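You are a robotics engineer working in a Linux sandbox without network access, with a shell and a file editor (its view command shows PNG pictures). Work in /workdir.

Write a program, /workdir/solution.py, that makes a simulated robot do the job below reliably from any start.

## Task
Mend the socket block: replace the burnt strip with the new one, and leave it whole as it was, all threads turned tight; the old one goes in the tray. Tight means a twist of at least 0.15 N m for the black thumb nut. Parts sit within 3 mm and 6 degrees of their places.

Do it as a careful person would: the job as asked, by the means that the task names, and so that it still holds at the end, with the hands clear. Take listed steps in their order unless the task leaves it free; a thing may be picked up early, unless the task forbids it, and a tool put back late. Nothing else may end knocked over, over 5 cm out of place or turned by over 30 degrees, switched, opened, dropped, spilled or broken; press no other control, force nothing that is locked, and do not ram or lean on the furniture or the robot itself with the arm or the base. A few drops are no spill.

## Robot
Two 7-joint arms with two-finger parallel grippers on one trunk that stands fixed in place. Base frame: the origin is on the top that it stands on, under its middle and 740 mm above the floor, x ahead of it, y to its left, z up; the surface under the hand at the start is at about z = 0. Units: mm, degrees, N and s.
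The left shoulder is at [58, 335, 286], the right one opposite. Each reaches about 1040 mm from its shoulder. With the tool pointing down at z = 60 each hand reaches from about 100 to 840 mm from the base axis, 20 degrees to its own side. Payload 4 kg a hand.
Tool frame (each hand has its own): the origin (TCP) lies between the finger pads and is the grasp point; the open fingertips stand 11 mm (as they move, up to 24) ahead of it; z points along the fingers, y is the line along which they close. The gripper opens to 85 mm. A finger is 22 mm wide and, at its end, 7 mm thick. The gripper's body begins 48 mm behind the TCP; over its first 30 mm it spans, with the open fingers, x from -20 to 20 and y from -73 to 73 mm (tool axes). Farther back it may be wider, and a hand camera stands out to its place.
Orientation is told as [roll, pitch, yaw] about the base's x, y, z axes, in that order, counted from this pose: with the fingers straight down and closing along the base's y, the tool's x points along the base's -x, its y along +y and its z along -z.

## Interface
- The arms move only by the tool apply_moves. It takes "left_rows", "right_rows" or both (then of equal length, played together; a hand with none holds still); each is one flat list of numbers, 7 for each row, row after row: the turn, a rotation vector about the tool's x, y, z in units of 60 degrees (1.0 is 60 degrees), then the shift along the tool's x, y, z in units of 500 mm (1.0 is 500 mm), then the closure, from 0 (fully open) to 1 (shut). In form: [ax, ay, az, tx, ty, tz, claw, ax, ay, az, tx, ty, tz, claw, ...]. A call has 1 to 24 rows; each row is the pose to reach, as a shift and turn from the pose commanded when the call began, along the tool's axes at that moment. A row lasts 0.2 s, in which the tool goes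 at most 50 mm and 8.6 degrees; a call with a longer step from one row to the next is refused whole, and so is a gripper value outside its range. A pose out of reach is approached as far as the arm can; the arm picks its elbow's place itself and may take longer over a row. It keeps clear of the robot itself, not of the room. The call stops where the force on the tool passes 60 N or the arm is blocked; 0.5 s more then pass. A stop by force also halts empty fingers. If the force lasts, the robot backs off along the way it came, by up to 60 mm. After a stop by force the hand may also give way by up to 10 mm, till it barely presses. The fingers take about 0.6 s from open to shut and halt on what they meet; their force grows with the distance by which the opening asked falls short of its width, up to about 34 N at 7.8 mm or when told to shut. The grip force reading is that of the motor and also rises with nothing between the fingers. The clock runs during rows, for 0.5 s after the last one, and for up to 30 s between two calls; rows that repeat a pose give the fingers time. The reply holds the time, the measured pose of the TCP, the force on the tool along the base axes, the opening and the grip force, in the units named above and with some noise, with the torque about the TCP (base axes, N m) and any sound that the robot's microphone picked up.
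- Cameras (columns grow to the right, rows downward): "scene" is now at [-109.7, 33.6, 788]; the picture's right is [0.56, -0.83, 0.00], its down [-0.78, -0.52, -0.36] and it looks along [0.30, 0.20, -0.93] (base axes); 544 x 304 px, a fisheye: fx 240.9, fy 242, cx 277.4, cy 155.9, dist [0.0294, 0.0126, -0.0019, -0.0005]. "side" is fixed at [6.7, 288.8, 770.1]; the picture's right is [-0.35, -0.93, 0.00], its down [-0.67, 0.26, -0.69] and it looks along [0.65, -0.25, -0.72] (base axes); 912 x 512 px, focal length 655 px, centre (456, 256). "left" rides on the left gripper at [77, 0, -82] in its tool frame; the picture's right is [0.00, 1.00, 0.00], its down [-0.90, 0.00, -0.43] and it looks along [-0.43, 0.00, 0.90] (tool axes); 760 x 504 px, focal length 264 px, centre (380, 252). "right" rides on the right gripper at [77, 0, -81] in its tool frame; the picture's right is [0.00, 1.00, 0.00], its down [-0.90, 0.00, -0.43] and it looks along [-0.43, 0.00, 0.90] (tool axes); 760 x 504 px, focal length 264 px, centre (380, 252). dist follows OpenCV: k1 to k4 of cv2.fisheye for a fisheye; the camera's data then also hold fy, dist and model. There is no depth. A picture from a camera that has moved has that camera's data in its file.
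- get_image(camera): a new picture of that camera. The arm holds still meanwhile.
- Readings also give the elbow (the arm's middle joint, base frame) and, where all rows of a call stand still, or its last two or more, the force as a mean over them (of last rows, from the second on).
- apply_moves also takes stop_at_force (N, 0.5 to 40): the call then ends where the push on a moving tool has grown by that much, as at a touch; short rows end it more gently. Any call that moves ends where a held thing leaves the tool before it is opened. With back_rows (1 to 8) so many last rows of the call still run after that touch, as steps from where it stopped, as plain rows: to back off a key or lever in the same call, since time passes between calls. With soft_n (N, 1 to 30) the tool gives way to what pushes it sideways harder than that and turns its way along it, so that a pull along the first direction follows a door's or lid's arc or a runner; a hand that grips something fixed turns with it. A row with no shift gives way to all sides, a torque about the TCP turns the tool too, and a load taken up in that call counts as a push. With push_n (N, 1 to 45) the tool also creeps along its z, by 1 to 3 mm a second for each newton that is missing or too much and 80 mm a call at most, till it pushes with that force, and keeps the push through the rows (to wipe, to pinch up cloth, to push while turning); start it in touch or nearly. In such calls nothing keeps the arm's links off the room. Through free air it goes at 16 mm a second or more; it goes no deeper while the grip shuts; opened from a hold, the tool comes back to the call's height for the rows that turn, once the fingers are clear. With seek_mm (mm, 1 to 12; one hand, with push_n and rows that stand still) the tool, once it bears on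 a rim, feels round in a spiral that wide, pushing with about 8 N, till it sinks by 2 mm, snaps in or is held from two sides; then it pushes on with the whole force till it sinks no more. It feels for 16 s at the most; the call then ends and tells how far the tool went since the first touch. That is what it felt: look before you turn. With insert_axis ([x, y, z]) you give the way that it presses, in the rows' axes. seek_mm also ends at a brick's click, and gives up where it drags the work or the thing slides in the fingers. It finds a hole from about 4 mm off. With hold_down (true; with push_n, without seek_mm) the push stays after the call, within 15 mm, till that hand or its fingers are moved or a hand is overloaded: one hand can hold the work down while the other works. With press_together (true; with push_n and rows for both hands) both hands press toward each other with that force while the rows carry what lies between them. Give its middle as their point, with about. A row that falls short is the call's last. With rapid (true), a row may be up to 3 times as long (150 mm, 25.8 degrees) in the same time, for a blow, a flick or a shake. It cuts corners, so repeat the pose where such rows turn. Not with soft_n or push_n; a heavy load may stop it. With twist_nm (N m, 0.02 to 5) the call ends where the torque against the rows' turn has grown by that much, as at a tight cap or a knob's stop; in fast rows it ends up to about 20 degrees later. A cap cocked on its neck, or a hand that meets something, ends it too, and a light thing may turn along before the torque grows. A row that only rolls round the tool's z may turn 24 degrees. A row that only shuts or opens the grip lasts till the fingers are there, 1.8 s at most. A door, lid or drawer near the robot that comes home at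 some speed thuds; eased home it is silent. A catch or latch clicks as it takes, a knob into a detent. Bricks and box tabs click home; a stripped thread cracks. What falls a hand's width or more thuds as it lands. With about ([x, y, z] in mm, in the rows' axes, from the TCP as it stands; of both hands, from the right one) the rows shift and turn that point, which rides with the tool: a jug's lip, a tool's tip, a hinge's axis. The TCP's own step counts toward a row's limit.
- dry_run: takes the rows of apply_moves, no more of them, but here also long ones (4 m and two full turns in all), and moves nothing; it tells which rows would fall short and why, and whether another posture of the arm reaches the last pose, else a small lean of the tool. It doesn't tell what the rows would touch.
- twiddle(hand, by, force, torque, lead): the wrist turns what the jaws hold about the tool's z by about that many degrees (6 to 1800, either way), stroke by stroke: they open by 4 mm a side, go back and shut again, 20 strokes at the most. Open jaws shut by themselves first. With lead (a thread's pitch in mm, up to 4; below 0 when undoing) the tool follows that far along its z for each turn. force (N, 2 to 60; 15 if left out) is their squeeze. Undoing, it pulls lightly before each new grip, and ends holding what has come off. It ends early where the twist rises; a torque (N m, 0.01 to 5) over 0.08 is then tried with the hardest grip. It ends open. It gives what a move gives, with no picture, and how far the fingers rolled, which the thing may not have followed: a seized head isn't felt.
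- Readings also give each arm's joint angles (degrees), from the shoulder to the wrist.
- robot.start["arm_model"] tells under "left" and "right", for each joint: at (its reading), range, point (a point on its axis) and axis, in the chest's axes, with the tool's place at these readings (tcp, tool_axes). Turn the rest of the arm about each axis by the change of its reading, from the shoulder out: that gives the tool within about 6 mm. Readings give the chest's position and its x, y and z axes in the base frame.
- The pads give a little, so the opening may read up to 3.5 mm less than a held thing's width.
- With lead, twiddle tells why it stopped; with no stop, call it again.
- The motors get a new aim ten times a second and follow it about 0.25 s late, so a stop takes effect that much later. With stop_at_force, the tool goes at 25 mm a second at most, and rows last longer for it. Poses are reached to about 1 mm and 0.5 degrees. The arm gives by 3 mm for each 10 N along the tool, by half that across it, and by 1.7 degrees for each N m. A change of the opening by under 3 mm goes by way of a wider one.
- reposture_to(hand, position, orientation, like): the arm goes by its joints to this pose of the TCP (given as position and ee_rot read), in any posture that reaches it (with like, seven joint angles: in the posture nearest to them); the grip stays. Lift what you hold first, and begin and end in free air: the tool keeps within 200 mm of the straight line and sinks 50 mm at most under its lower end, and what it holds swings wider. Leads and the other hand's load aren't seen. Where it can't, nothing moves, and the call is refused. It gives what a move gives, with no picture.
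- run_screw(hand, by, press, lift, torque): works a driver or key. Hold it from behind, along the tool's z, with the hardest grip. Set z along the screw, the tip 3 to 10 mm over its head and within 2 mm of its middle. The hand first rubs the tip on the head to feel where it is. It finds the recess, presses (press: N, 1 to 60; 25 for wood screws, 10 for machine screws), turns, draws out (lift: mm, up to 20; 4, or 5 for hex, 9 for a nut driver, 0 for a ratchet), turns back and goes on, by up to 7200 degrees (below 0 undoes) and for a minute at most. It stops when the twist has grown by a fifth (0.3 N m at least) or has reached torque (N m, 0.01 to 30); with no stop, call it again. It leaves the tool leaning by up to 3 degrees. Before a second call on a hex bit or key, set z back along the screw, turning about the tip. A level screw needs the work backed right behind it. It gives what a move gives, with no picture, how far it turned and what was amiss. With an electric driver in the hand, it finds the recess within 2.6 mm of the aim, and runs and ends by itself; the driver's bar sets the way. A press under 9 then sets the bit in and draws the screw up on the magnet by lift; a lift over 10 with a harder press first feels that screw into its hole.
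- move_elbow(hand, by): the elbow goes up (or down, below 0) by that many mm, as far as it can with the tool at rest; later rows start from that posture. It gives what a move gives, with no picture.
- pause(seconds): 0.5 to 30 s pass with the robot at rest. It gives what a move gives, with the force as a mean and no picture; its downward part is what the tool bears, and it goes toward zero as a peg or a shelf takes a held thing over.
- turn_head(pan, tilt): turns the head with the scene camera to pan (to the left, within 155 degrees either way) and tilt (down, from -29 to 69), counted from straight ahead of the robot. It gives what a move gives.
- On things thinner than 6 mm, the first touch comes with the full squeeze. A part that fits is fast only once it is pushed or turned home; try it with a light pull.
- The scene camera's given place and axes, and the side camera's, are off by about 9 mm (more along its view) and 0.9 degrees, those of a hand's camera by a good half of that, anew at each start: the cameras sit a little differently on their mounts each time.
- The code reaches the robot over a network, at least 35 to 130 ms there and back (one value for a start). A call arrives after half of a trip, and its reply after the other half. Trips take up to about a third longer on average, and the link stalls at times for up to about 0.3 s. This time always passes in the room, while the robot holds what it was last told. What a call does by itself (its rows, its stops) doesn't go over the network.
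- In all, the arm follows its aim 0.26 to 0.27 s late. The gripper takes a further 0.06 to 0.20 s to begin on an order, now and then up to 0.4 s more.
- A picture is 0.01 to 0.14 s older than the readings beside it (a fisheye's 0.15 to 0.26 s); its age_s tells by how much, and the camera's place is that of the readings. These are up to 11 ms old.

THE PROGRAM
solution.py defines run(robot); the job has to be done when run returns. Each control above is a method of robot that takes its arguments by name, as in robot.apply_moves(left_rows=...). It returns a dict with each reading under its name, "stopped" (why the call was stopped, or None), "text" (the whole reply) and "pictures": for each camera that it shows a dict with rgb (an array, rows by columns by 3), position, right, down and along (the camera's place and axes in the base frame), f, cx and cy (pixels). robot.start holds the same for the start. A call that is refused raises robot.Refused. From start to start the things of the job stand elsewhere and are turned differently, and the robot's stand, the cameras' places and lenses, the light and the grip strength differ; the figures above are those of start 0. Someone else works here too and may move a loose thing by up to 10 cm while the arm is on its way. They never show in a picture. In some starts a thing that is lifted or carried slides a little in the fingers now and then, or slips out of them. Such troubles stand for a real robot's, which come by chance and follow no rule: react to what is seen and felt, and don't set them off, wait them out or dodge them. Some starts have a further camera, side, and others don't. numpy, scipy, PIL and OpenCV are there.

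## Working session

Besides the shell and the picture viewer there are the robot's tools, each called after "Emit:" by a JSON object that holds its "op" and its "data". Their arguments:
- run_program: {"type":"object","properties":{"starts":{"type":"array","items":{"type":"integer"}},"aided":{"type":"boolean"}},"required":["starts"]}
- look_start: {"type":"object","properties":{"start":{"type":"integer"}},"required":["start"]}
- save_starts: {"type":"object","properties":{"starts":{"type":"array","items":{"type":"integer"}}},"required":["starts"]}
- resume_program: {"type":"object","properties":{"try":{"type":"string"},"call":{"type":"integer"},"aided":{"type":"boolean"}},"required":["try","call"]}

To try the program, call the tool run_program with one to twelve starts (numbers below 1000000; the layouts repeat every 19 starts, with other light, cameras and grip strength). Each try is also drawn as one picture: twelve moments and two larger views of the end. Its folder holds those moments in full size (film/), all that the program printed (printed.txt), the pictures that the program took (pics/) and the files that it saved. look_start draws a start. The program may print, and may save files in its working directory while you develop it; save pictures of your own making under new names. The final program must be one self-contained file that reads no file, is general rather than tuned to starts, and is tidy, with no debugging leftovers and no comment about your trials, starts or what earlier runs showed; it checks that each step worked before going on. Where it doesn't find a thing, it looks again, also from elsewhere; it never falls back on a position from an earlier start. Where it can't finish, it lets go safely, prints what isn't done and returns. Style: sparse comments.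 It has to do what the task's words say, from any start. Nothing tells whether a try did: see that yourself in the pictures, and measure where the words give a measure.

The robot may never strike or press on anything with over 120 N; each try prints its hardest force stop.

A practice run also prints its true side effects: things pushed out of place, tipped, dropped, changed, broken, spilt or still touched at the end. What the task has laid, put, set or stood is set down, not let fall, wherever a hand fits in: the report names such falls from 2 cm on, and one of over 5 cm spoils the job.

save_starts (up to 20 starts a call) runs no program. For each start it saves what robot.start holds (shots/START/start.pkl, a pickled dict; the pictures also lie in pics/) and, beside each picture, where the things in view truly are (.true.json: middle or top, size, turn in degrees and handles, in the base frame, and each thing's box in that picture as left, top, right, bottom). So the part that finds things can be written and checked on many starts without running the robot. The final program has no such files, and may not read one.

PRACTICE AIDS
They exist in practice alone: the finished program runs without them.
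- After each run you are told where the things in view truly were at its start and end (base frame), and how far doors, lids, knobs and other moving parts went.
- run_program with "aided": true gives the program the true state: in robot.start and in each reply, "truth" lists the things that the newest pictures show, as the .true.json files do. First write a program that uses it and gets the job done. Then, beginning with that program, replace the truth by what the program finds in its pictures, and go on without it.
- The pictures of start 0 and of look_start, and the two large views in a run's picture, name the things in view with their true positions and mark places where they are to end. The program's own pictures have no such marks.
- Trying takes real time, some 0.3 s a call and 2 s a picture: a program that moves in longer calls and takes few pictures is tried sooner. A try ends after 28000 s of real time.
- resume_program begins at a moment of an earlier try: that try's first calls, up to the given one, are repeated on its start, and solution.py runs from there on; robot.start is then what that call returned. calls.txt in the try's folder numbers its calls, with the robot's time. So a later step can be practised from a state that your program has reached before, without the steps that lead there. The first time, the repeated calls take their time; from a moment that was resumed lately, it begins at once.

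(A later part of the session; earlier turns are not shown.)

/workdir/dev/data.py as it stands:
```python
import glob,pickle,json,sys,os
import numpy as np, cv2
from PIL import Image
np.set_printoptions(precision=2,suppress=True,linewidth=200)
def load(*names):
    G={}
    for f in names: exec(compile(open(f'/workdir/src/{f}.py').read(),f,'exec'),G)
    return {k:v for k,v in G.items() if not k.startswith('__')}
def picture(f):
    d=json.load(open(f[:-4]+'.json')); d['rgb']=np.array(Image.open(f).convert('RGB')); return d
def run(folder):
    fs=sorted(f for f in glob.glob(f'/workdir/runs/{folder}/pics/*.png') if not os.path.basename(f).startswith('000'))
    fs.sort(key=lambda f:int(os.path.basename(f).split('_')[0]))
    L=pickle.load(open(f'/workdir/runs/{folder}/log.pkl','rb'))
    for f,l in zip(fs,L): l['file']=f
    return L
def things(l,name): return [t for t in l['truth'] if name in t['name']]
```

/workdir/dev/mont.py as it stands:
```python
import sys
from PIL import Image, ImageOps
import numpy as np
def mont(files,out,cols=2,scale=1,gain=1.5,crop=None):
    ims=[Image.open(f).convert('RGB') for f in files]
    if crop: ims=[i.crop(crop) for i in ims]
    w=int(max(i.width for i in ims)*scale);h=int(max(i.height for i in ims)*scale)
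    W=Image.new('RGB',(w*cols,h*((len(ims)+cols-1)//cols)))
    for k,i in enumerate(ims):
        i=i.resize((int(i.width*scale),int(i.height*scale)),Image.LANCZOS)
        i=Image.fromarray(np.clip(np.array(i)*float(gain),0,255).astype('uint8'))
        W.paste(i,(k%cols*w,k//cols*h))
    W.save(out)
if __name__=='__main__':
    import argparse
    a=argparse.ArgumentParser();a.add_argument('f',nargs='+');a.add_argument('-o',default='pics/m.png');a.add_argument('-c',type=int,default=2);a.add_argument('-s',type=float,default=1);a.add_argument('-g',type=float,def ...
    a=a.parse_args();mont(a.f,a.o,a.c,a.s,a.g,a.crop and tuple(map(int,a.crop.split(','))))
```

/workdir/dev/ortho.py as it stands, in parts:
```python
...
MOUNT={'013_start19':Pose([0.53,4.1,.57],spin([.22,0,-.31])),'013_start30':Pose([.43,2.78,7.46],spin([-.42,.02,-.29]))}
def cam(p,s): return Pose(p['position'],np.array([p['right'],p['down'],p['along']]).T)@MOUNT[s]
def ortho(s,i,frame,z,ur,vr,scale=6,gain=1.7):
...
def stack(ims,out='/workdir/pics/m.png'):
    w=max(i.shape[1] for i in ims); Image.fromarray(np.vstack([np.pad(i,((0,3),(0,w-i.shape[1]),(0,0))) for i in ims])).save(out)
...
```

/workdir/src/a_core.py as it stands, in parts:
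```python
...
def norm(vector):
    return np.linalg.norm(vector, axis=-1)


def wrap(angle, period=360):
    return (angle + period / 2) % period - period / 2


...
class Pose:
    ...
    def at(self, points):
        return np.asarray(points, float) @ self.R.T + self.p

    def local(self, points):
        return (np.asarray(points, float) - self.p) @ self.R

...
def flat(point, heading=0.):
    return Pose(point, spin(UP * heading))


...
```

View /workdir/pics/m.png

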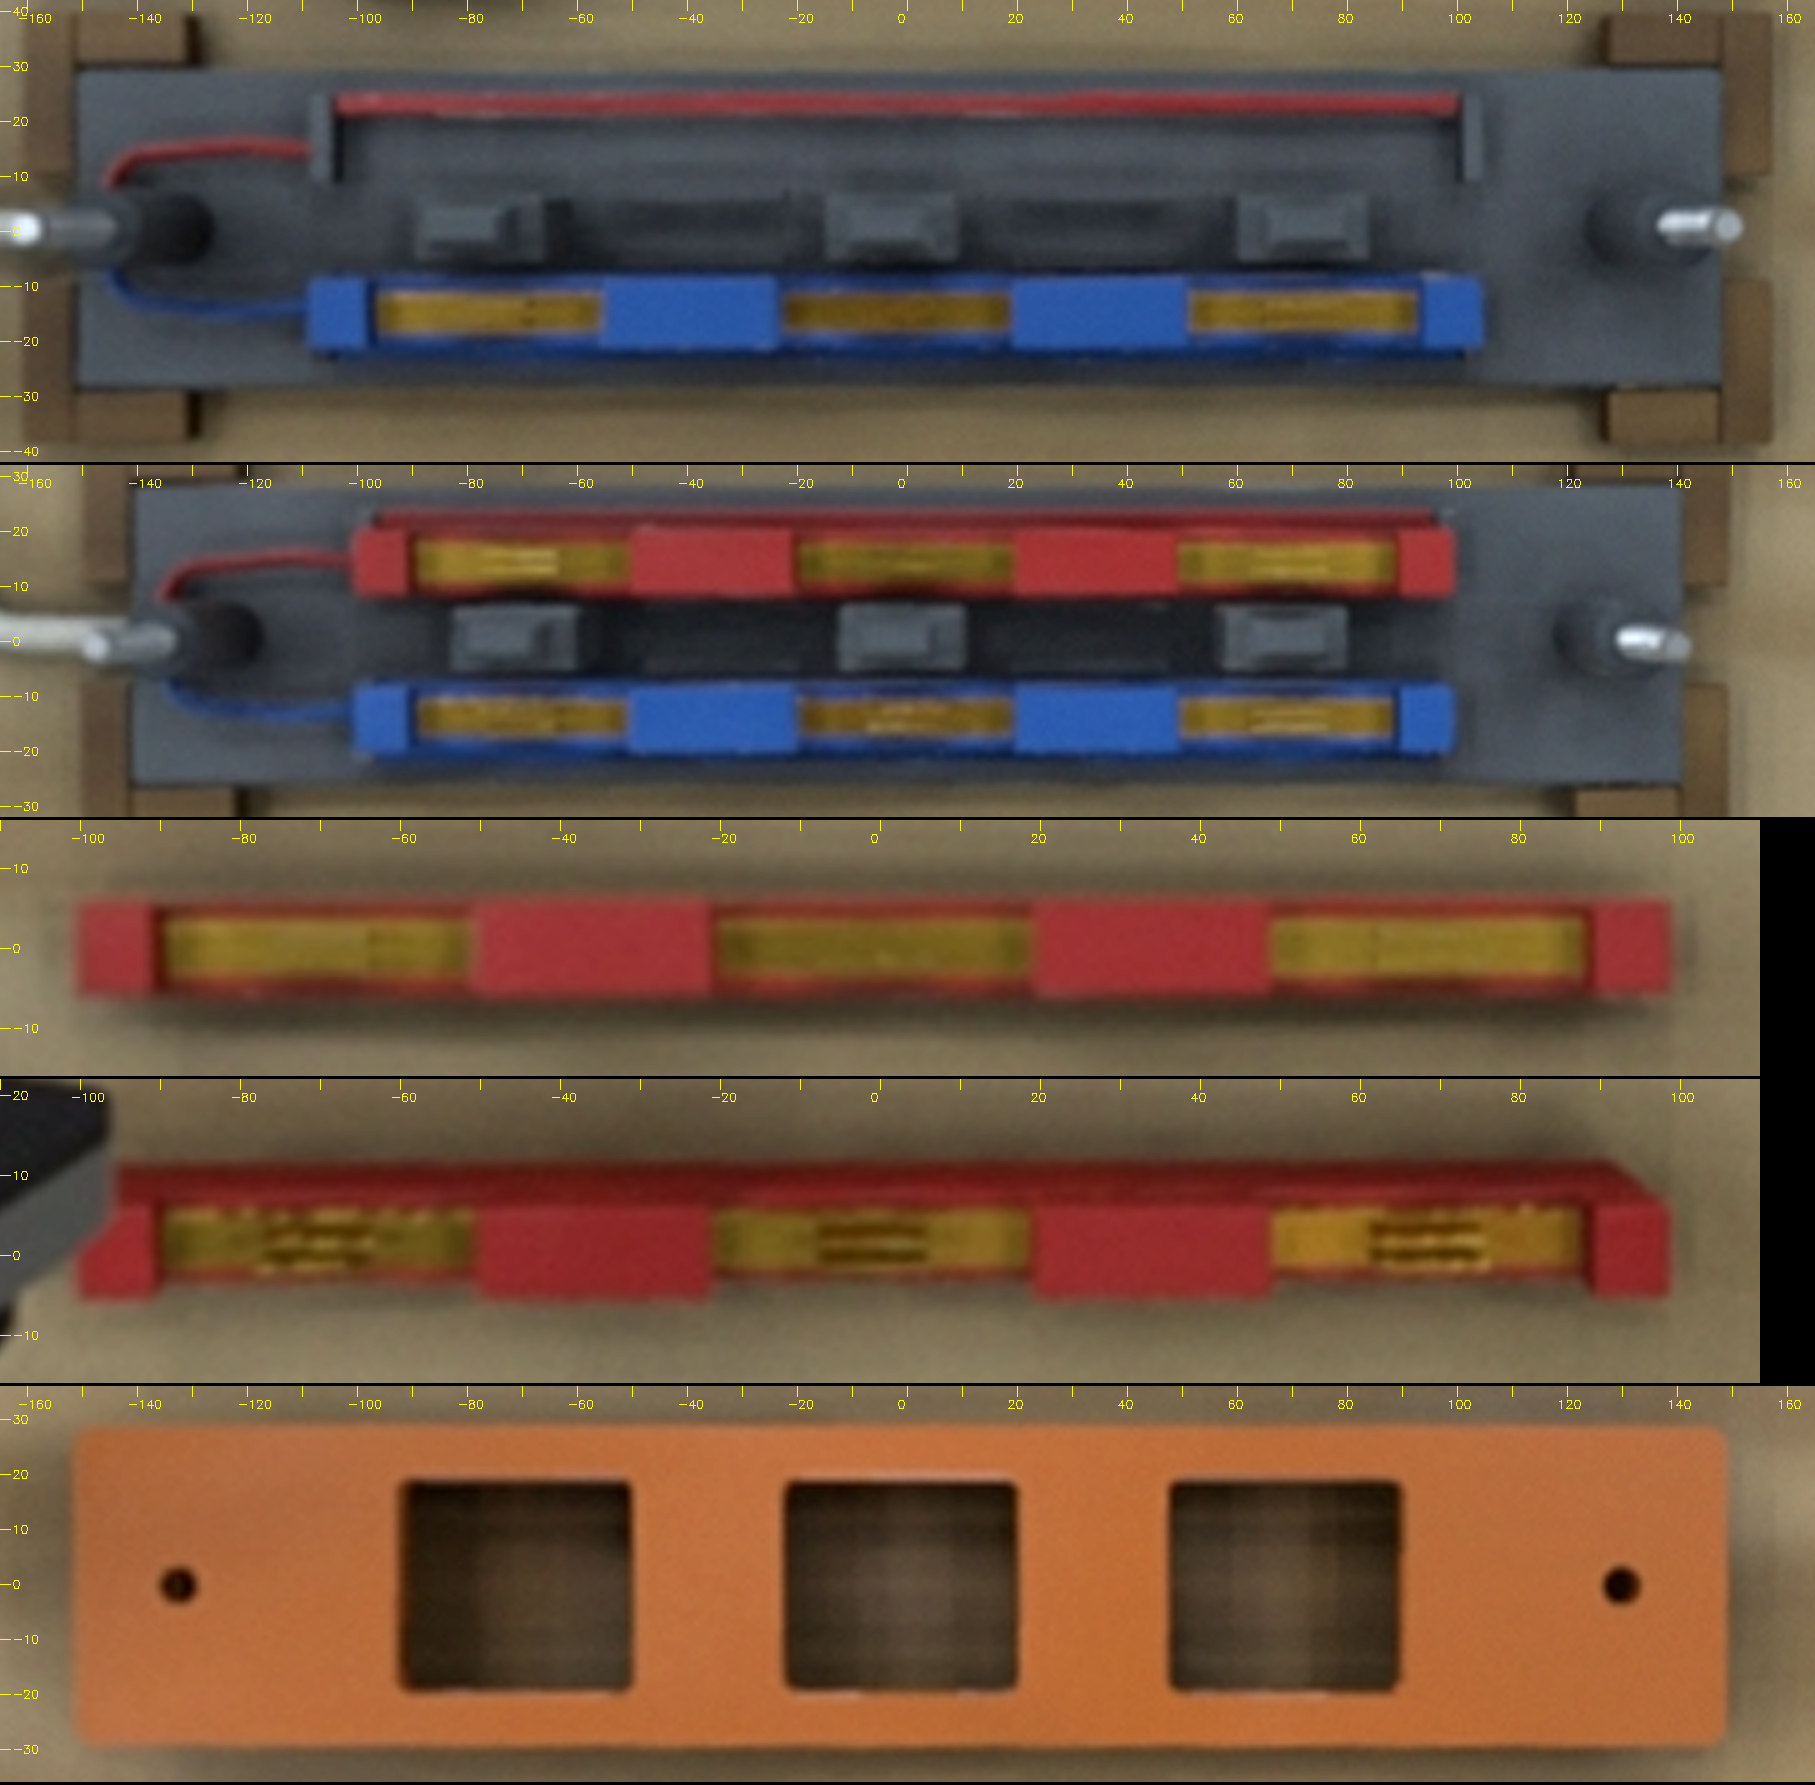

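```bash
cd /workdir && cat > dev/col.py <<'E'
from ortho import *
def sample(p,C,P):
    l=C.local(P); px=(l[...,:2]/l[...,2:]*p['f']+(379.5,251.5)); ok=(px>2).all(1)&(px[:,0]<757)&(px[:,1]<290)
    return p['rgb'][px[ok,1].round().astype(int),px[ok,0].round().astype(int)].astype(float)
def grid(u0,u1,v0,v1,z): return np.array([(u,v,z) for u in np.linspace(u0,u1,12) for v in np.linspace(v0,v1,8)])
def ch(c): c=np.log(c+4); return np.c_[c[:,0]-c[:,1],c[:,2]-c[:,1],c.mean(1)]
for s in MOUNT:
    L=run(s)
    for i,l in enumerate(L):
        if not l['tag'].startswith(('base','tray','locate cover')) and i not in (0,1): continue
        p=picture(l['file']); C=cam(p,s); h=0 if '19' in s else 45
        med=np.median(ch(p['rgb'][:285].reshape(-1,3).astype(float)),0)
        print(s,i,l['tag'],'median',med,np.median(p['rgb'][:285].reshape(-1,3),0))
        for t in l['truth']:
            n=t['name']; P=flat([*t['centre'][:2],t['foot_top_z'][0]],h+wrap(t['yaw']-h,180))
            g={'new strip':grid(23,47,-3,3,15),'burnt strip':grid(23,47,-3,3,15),'blue':grid(23,47,-3,3,15),'cover':grid(97,115,-22,22,24),'outlet':grid(8,16,-14,14,18),'nut':grid(5,8,-4,4,15),'tray':grid(-100,100,-25,25,4),'board':grid(200,380,-120,120,10),'leaflet':None}
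            for k in g:
                if k in n and g[k] is not None:
                    c=sample(p,C,P.at(g[k]))
                    if len(c)>20: d=ch(c)-med; print('    %-10s'%k,np.median(d,0),'sd',d.std(0))
E
cd dev && python3 col.py | awk '!(/outlet|nut/ && seen[$1 prev]++) {print} /median/{prev=$2 $1}' | head -120
```

```text
013_start19 0 survey median [ 0.1  -0.25  4.32] [81. 74. 61.]
    cover      [ 0.43 -0.39 -0.41] sd [0.08 0.15 0.14]
    outlet     [-0.15  0.23  0.42] sd [0.01 0.01 0.01]
    nut        [-0.17  0.32 -0.95] sd [0.03 0.03 0.02]
013_start19 1 survey median [ 0.1  -0.25  4.36] [88. 78. 64.]
    new strip  [ 1.07  0.18 -0.59] sd [0.16 0.07 0.06]
    cover      [ 0.43 -0.38 -0.38] sd [0.02 0.05 0.1 ]
    outlet     [-0.14  0.23  0.46] sd [0.   0.01 0.01]
    nut        [-0.16  0.31 -0.86] sd [0.04 0.02 0.02]
    board      [ 0.   -0.01  0.03] sd [0.23 0.09 0.26]
013_start19 16 locate cover median [ 0.12 -0.27  4.26] [80. 70. 53.]
    new strip  [ 1.01  0.23 -0.53] sd [0.04 0.05 0.02]
    cover      [ 0.41 -0.34 -0.27] sd [0.02 0.04 0.06]
    outlet     [-0.17  0.25  0.46] sd [0.01 0.01 0.01]
    nut        [-0.21  0.35 -0.73] sd [0.02 0.02 0.02]
013_start19 19 base median [ 0.12 -0.27  4.29] [85. 72. 54.]
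    blue       [-0.68  0.84 -0.57] sd [0.24 0.25 0.3 ]
    new strip  [ 0.99  0.24 -0.46] sd [0.03 0.05 0.02]
    cover      [ 0.41 -0.36 -0.1 ] sd [0.01 0.02 0.01]
    outlet     [-0.16  0.25  0.48] sd [0.01 0.01 0.01]
    nut        [-0.18  0.35 -0.69] sd [0.02 0.02 0.02]
    burnt strip [-0.12  0.27 -1.14] sd [0.04 0.03 0.57]
013_start19 32 tray median [ 0.12 -0.27  4.22] [75. 67. 51.]
    nut        [-0.18  0.35 -0.71] sd [0.02 0.02 0.02]
    tray       [-0.19  0.31  0.06] sd [0.01 0.01 0.12]
013_start19 33 base median [ 0.12 -0.26  4.23] [80. 68. 51.]
    blue       [-0.77  0.87 -0.24] sd [0.04 0.01 0.02]
    new strip  [ 1.02  0.23 -0.46] sd [0.03 0.03 0.02]
    cover      [ 0.42 -0.37 -0.09] sd [0.01 0.02 0.02]
    outlet     [-0.16  0.26  0.54] sd [0.01 0.01 0.01]
    nut        [-0.21  0.32 -0.69] sd [0.02 0.02 0.02]
    burnt strip [-0.12  0.3  -1.03] sd [0.03 0.03 0.04]
013_start19 37 base median [ 0.12 -0.27  4.22] [79. 68. 51.]
    blue       [-0.76  0.87 -0.24] sd [0.05 0.02 0.02]
    new strip  [ 1.    0.23 -0.46] sd [0.02 0.03 0.02]
    cover      [ 0.42 -0.37 -0.08] sd [0.01 0.02 0.01]
    outlet     [-0.16  0.25  0.55] sd [0.01 0.01 0.01]
    nut        [-0.18  0.32 -0.68] sd [0.02 0.02 0.02]
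013_start19 58 base median [ 0.12 -0.27  4.35] [89. 77. 58.]
    blue       [-0.67  0.84 -0.57] sd [0.25 0.24 0.28]
    new strip  [ 0.86  0.25 -0.57] sd [0.43 0.03 0.33]
    cover      [ 0.42 -0.36 -0.11] sd [0.01 0.02 0.01]
    outlet     [-0.16  0.25  0.46] sd [0.01 0.01 0.01]
    nut        [-0.2   0.32 -0.7 ] sd [0.02 0.02 0.02]
013_start19 59 locate cover median [ 0.1  -0.25  4.32] [76. 73. 61.]
    blue       [-0.7   0.82 -0.66] sd [0.28 0.27 0.33]
    new strip  [ 1.   0.2 -0.7] sd [0.46 0.03 0.44]
    cover      [ 0.42 -0.32 -0.13] sd [0.01 0.04 0.02]
    outlet     [-0.13  0.23  0.39] sd [0.01 0.01 0.01]
    nut        [-0.17  0.31 -0.95] sd [0.03 0.02 0.02]
013_start19 62 locate cover median [ 0.12 -0.27  4.4 ] [93. 82. 62.]
    blue       [ 0.44 -0.39 -0.35] sd [0.02 0.06 0.11]
    new strip  [ 0.44 -0.38 -0.32] sd [0.01 0.04 0.11]
    cover      [ 0.4  -0.31 -0.26] sd [0.01 0.04 0.06]
    outlet     [-0.16  0.24  0.43] sd [0.01 0.   0.01]
    nut        [-0.2   0.34 -0.74] sd [0.01 0.01 0.02]
013_start19 69 base median [ 0.12 -0.27  4.35] [88. 77. 58.]
    blue       [ 0.43 -0.4  -0.4 ] sd [0.02 0.03 0.1 ]
    new strip  [ 0.43 -0.37 -0.33] sd [0.02 0.04 0.12]
    cover      [ 0.4  -0.3  -0.37] sd [0.02 0.06 0.12]
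    outlet     [-0.16  0.26  0.43] sd [0.01 0.01 0.01]
    nut        [-0.19  0.34 -0.91] sd [0.02 0.03 0.02]
013_start30 0 survey median [ 0.14 -0.3   4.34] [87. 76. 59.]
    new strip  [ 1.12  0.19 -0.6 ] sd [0.03 0.02 0.02]
    cover      [ 0.43 -0.39 -0.4 ] sd [0.05 0.1  0.1 ]
    outlet     [-0.14  0.23  0.42] sd [0.01 0.01 0.01]
    nut        [-0.18  0.33 -1.03] sd [0.03 0.02 0.03]
013_start30 1 survey median [ 0.15 -0.32  4.4 ] [96. 81. 63.]
    new strip  [ 1.03  0.22 -0.52] sd [0.03 0.03 0.02]
    cover      [ 0.42 -0.35 -0.35] sd [0.02 0.04 0.09]
    outlet     [-0.15  0.25  0.47] sd [0.   0.01 0.01]
    nut        [-0.2   0.32 -0.81] sd [0.02 0.02 0.03]
    board      [-0.02  0.    0.07] sd [0.02 0.03 0.07]
013_start30 13 locate cover median [ 0.16 -0.32  4.36] [94. 79. 56.]
    new strip  [ 1.04  0.25 -0.55] sd [0.03 0.03 0.02]
    cover      [ 0.4  -0.31 -0.24] sd [0.01 0.04 0.07]
    outlet     [-0.17  0.25  0.45] sd [0.01 0.01 0.01]
    nut        [-0.19  0.32 -0.68] sd [0.02 0.02 0.01]
013_start30 16 base median [ 0.16 -0.32  4.35] [95. 78. 55.]
    blue       [-0.65  0.82 -0.55] sd [0.22 0.24 0.25]
    new strip  [ 1.04  0.23 -0.52] sd [0.03 0.02 0.02]
    outlet     [-0.17  0.25  0.5 ] sd [0.01 0.01 0.01]
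    nut        [-0.21  0.32 -0.63] sd [0.01 0.02 0.02]
    burnt strip [-0.12  0.25 -1.18] sd [0.03 0.04 0.57]
013_start30 29 tray median [ 0.13 -0.3   4.29] [84. 73. 54.]
    nut        [-0.16  0.27 -0.64] sd [0.03 0.02 0.02]
    tray       [-0.16  0.29  0.06] sd [0.01 0.01 0.13]
013_start30 30 base median [ 0.15 -0.31  4.34] [93. 77. 55.]
    blue       [-0.75  0.87 -0.24] sd [0.02 0.01 0.02]
    new strip  [ 1.03  0.23 -0.49] sd [0.03 0.03 0.03]
    outlet     [-0.15  0.25  0.56] sd [0.01 0.01 0.01]
    nut        [-0.2   0.31 -0.62] sd [0.01 0.02 0.02]
    burnt strip [-0.09  0.28 -0.99] sd [0.02 0.02 0.03]
013_start30 34 base median [ 0.15 -0.32  4.28] [88. 72. 51.]
    blue       [-0.77  0.87 -0.24] sd [0.02 0.01 0.02]
    new strip  [ 1.05  0.23 -0.51] sd [0.03 0.02 0.03]
    outlet     [-0.15  0.24  0.56] sd [0.   0.01 0.01]
    nut        [-0.21  0.32 -0.61] sd [0.02 0.02 0.02]
013_start30 51 base median [ 0.15 -0.32  4.29] [88. 73. 52.]
    blue       [-0.67  0.83 -0.54] sd [0.23 0.23 0.23]
    new strip  [ 0.82  0.26 -0.63] sd [0.4  0.03 0.36]
    outlet     [-0.16  0.25  0.48] sd [0.01 0.01 0.01]
    nut        [-0.18  0.32 -0.66] sd [0.02 0.01 0.02]
013_start30 52 locate cover median [ 0.13 -0.32  4.37] [88. 78. 61.]
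    cover      [ 0.41 -0.3  -0.1 ] sd [0.01 0.03 0.03]
    nut        [-0.17  0.35 -0.96] sd [0.02 0.03 0.02]
    board      [-0.   -0.01 -0.01] sd [0.01 0.03 0.07]
013_start30 55 locate cover median [ 0.16 -0.32  4.45] [102.  86.  62.]
    blue       [ 0.4  -0.37 -0.39] sd [0.03 0.06 0.1 ]
    new strip  [ 0.39 -0.32 -0.36] sd [0.03 0.08 0.13]
    cover      [ 0.4  -0.31 -0.26] sd [0.02 0.04 0.08]
    outlet     [-0.16  0.25  0.43] sd [0.   0.01 0.01]
    nut        [-0.18  0.32 -0.68] sd [0.01 0.01 0.02]
013_start30 66 base median [ 0.16 -0.33  4.37] [94. 79. 56.]
    blue       [ 0.41 -0.39 -0.41] sd [0.02 0.05 0.14]
    new strip  [ 0.39 -0.33 -0.34] sd [0.02 0.06 0.13]
    cover      [ 0.39 -0.3  -0.34] sd [0.02 0.06 0.12]
    outlet     [-0.17  0.25  0.45] sd [0.01 0.01 0.01]
    nut        [-0.19  0.35 -0.84] sd [0.02 0.02 0.03]
```

```bash
cd /workdir && python3 - <<'E'
import sys; sys.path.insert(0,'dev')
from mont import mont
import glob
from PIL import Image
import numpy as np
fs=[f'shots/{s}/pics/000_{c}.png' for s in (1,2,4,5,7,8) for c in ('left','right','scene')]
print([glob.glob(f'shots/{s}/pics/*.png') for s in (1,)])
for s in range(19):
    print(s,[(f.split('_')[-1][:-4],np.median(np.array(Image.open(f).convert('RGB'))[:280,:].reshape(-1,3),0).astype(int).tolist()) for f in sorted(glob.glob(f'shots/{s}/pics/*.png'))])
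mont(fs,'pics/m.png',3,.7,1.3)
E
```

```text
[['shots/1/pics/000_scene.png', 'shots/1/pics/000_left.png', 'shots/1/pics/000_right.png', 'shots/1/pics/000_side.png']]
0 [('left', [87, 79, 63]), ('right', [99, 83, 63]), ('scene', [95, 89, 75]), ('side', [81, 75, 66])]
1 [('left', [90, 87, 68]), ('right', [90, 77, 56]), ('scene', [80, 79, 72]), ('side', [62, 64, 56])]
2 [('left', [98, 84, 63]), ('right', [100, 84, 60]), ('scene', [78, 77, 70]), ('side', [67, 62, 55])]
3 [('left', [84, 78, 61]), ('right', [101, 92, 66]), ('scene', [68, 66, 54]), ('side', [56, 58, 51])]
4 [('left', [100, 96, 82]), ('right', [85, 74, 57]), ('scene', [67, 65, 57]), ('side', [65, 64, 56])]
5 [('left', [101, 94, 74]), ('right', [111, 98, 74]), ('scene', [94, 92, 81]), ('side', [71, 75, 72])]
6 [('left', [84, 83, 72]), ('right', [106, 90, 69]), ('scene', [70, 71, 68]), ('side', [60, 61, 59])]
7 [('left', [77, 71, 53]), ('right', [90, 80, 59]), ('scene', [71, 64, 55]), ('side', [56, 56, 49])]
8 [('left', [93, 90, 71]), ('right', [95, 87, 69]), ('scene', [78, 78, 67]), ('side', [91, 87, 71])]
9 [('left', [86, 84, 67]), ('right', [73, 64, 47]), ('scene', [73, 70, 62]), ('side', [64, 67, 64])]
10 [('left', [73, 72, 62]), ('right', [72, 65, 56]), ('scene', [65, 66, 61]), ('side', [57, 61, 62])]
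11 [('left', [70, 63, 49]), ('right', [80, 63, 44]), ('scene', [66, 62, 50]), ('side', [71, 65, 56])]
12 [('left', [74, 68, 52]), ('right', [82, 79, 64]), ('scene', [74, 69, 59]), ('side', [58, 60, 58])]
13 [('left', [91, 88, 68]), ('right', [93, 81, 62]), ('scene', [74, 72, 59]), ('side', [65, 65, 60])]
14 [('left', [82, 79, 63]), ('right', [75, 65, 52]), ('scene', [69, 67, 56]), ('side', [60, 64, 59])]
15 [('left', [91, 86, 66]), ('right', [90, 77, 62]), ('scene', [80, 79, 65]), ('side', [62, 67, 61])]
16 [('left', [73, 67, 51]), ('right', [93, 82, 63]), ('scene', [68, 65, 56]), ('side', [75, 69, 59])]
17 [('left', [105, 89, 65]), ('right', [87, 73, 54]), ('scene', [70, 67, 57]), ('side', [72, 72, 65])]
18 [('left', [102, 84, 59]), ('right', [75, 64, 46]), ('scene', [71, 67, 55]), ('side', [69, 65, 55])]
```

View /workdir/pics/m.png

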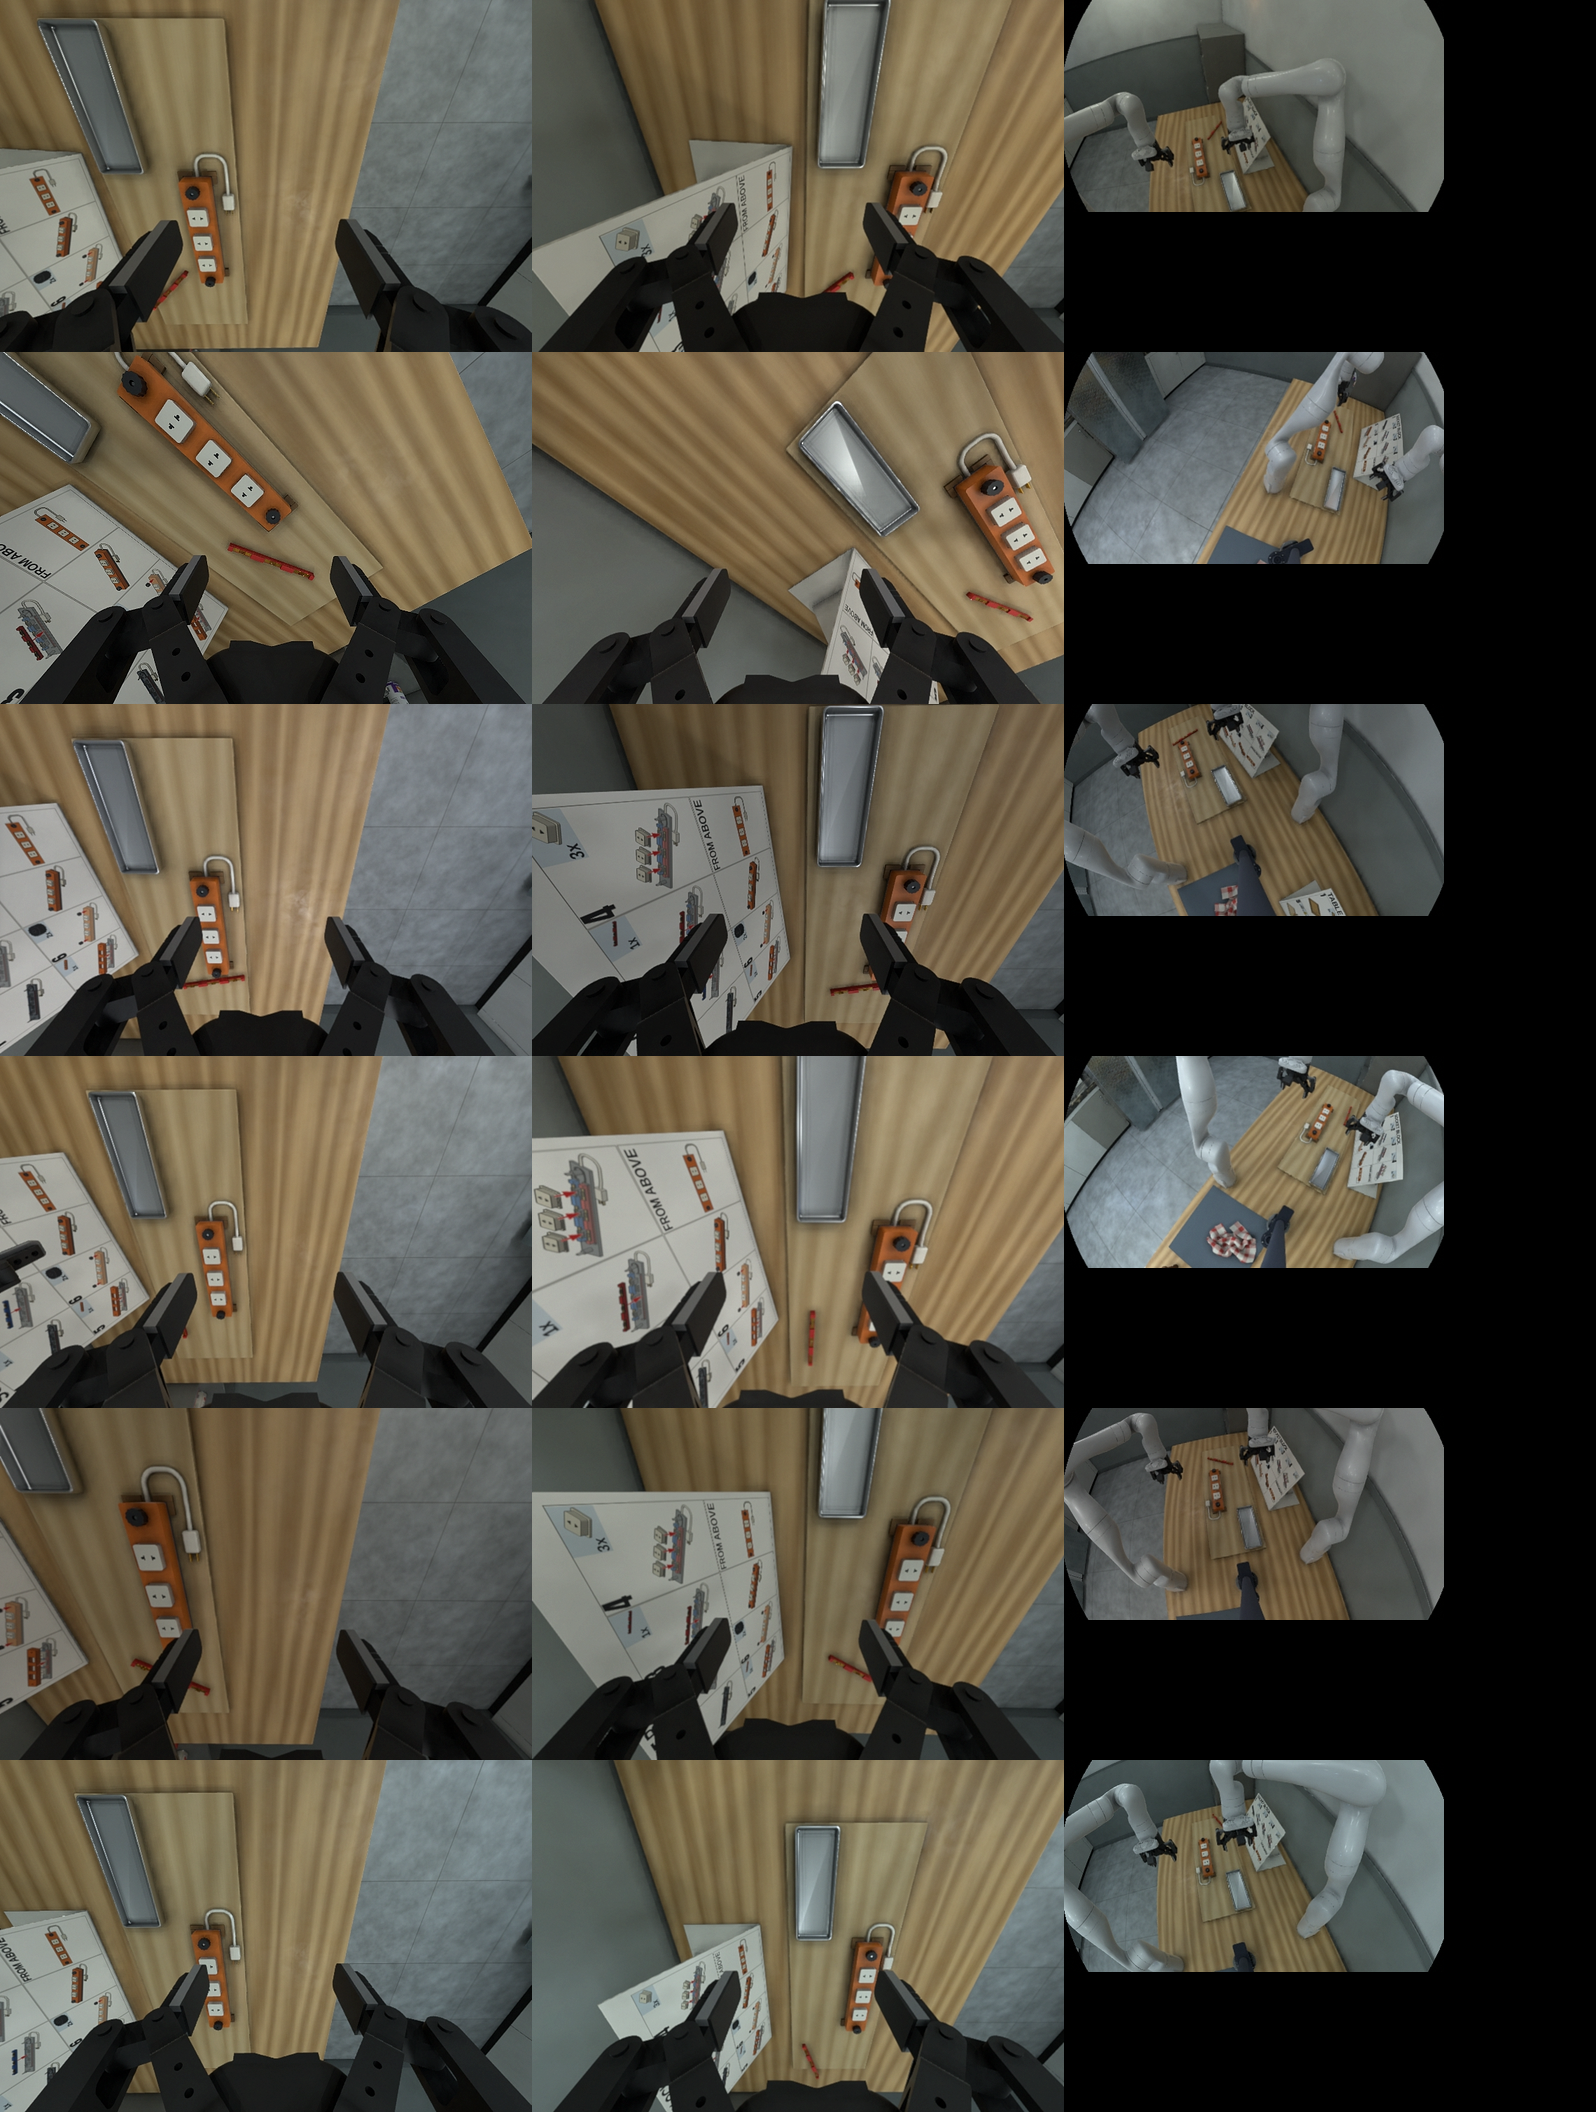

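```bash
cd /workdir && python3 - <<'E'
import glob,json,collections
c=collections.Counter()
for f in glob.glob('shots/*/pics/*.json'):
    if 'true' in f: continue
    d=json.load(open(f)); c[(f.split('_')[-1],tuple(sorted(d)))]+=1
    if 'left' in f: print(d['f'],d['cx'],d['cy'],end=' | ')
print(); [print(k,v) for k,v in c.items()]
E
cat > dev/o2.py <<'E'
from ortho import *
s='013_start19'; L=run(s)
def P(i,n,k=0):
    t=things(L[i],n)[k]; return flat([t['centre'][0]-1.2,t['centre'][1],t['foot_top_z'][0]],wrap(t['yaw'],180))
def near(i,n,p): return min((P(i,n,k) for k in range(len(things(L[i],n)))),key=lambda q:norm(q.p[:2]-p))
a=ortho(s,42,near(42,'outlet',(727,200)),18,(-32,32),(-30,30),9)
b=ortho(s,42,near(42,'outlet',(727,200)),3,(-32,32),(-30,30),9)
c=ortho(s,33,near(33,'outlet',(727,200)),18,(-32,32),(-30,44),9)[-540:]
d=ortho(s,63,near(63,'nut',(526,199)),15,(-22,22),(-20,20),9,2.5)
e=ortho(s,33,near(33,'nut',(786,189)),15,(-22,22),(-20,20),9,2.5)
f=ortho(s,3,near(3,'nut',(786,70)),15,(-22,22),(-20,20),9,2.5)
g=ortho(s,32,P(32,'tray'),22,(-135,135),(-55,55),5)
stack([np.hstack([a,b,c]),np.hstack([d,e,f]),g])
E
cd dev && python3 o2.py
```

```text
264.5 380.0 252.0 | 264.5 380.0 252.0 | 264.5 380.0 252.0 | 264.5 380.0 252.0 | 264.5 380.0 252.0 | 264.5 380.0 252.0 | 264.5 380.0 252.0 | 264.5 380.0 252.0 | 264.5 380.0 252.0 | 264.5 380.0 252.0 | 264.5 380.0 252.0 | 264.5 380.0 252.0 | 264.5 380.0 252.0 | 264.5 380.0 252.0 | 264.5 380.0 252.0 | 264.5 380.0 252.0 | 264.5 380.0 252.0 | 264.5 380.0 252.0 | 264.5 380.0 252.0 | 
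('left.json', ('age_s', 'along', 'cx', 'cy', 'down', 'f', 'position', 'right')) 19
('scene.json', ('age_s', 'along', 'cx', 'cy', 'dist', 'down', 'f', 'fy', 'model', 'position', 'right')) 19
('side.json', ('age_s', 'along', 'cx', 'cy', 'down', 'f', 'position', 'right')) 19
('right.json', ('age_s', 'along', 'cx', 'cy', 'down', 'f', 'position', 'right')) 19
42 cam in frame [ 43.75  -1.42 177.64]
42 cam in frame [ 43.75  -1.42 177.64]
33 cam in frame [ -45.74 -130.53  258.64]
63 cam in frame [  5.23  44.16 175.86]
33 cam in frame [-158.49   11.72  258.64]
3 cam in frame [-117.9   -51.41  150.75]
32 cam in frame [ 21.46  -0.03 237.62]
```

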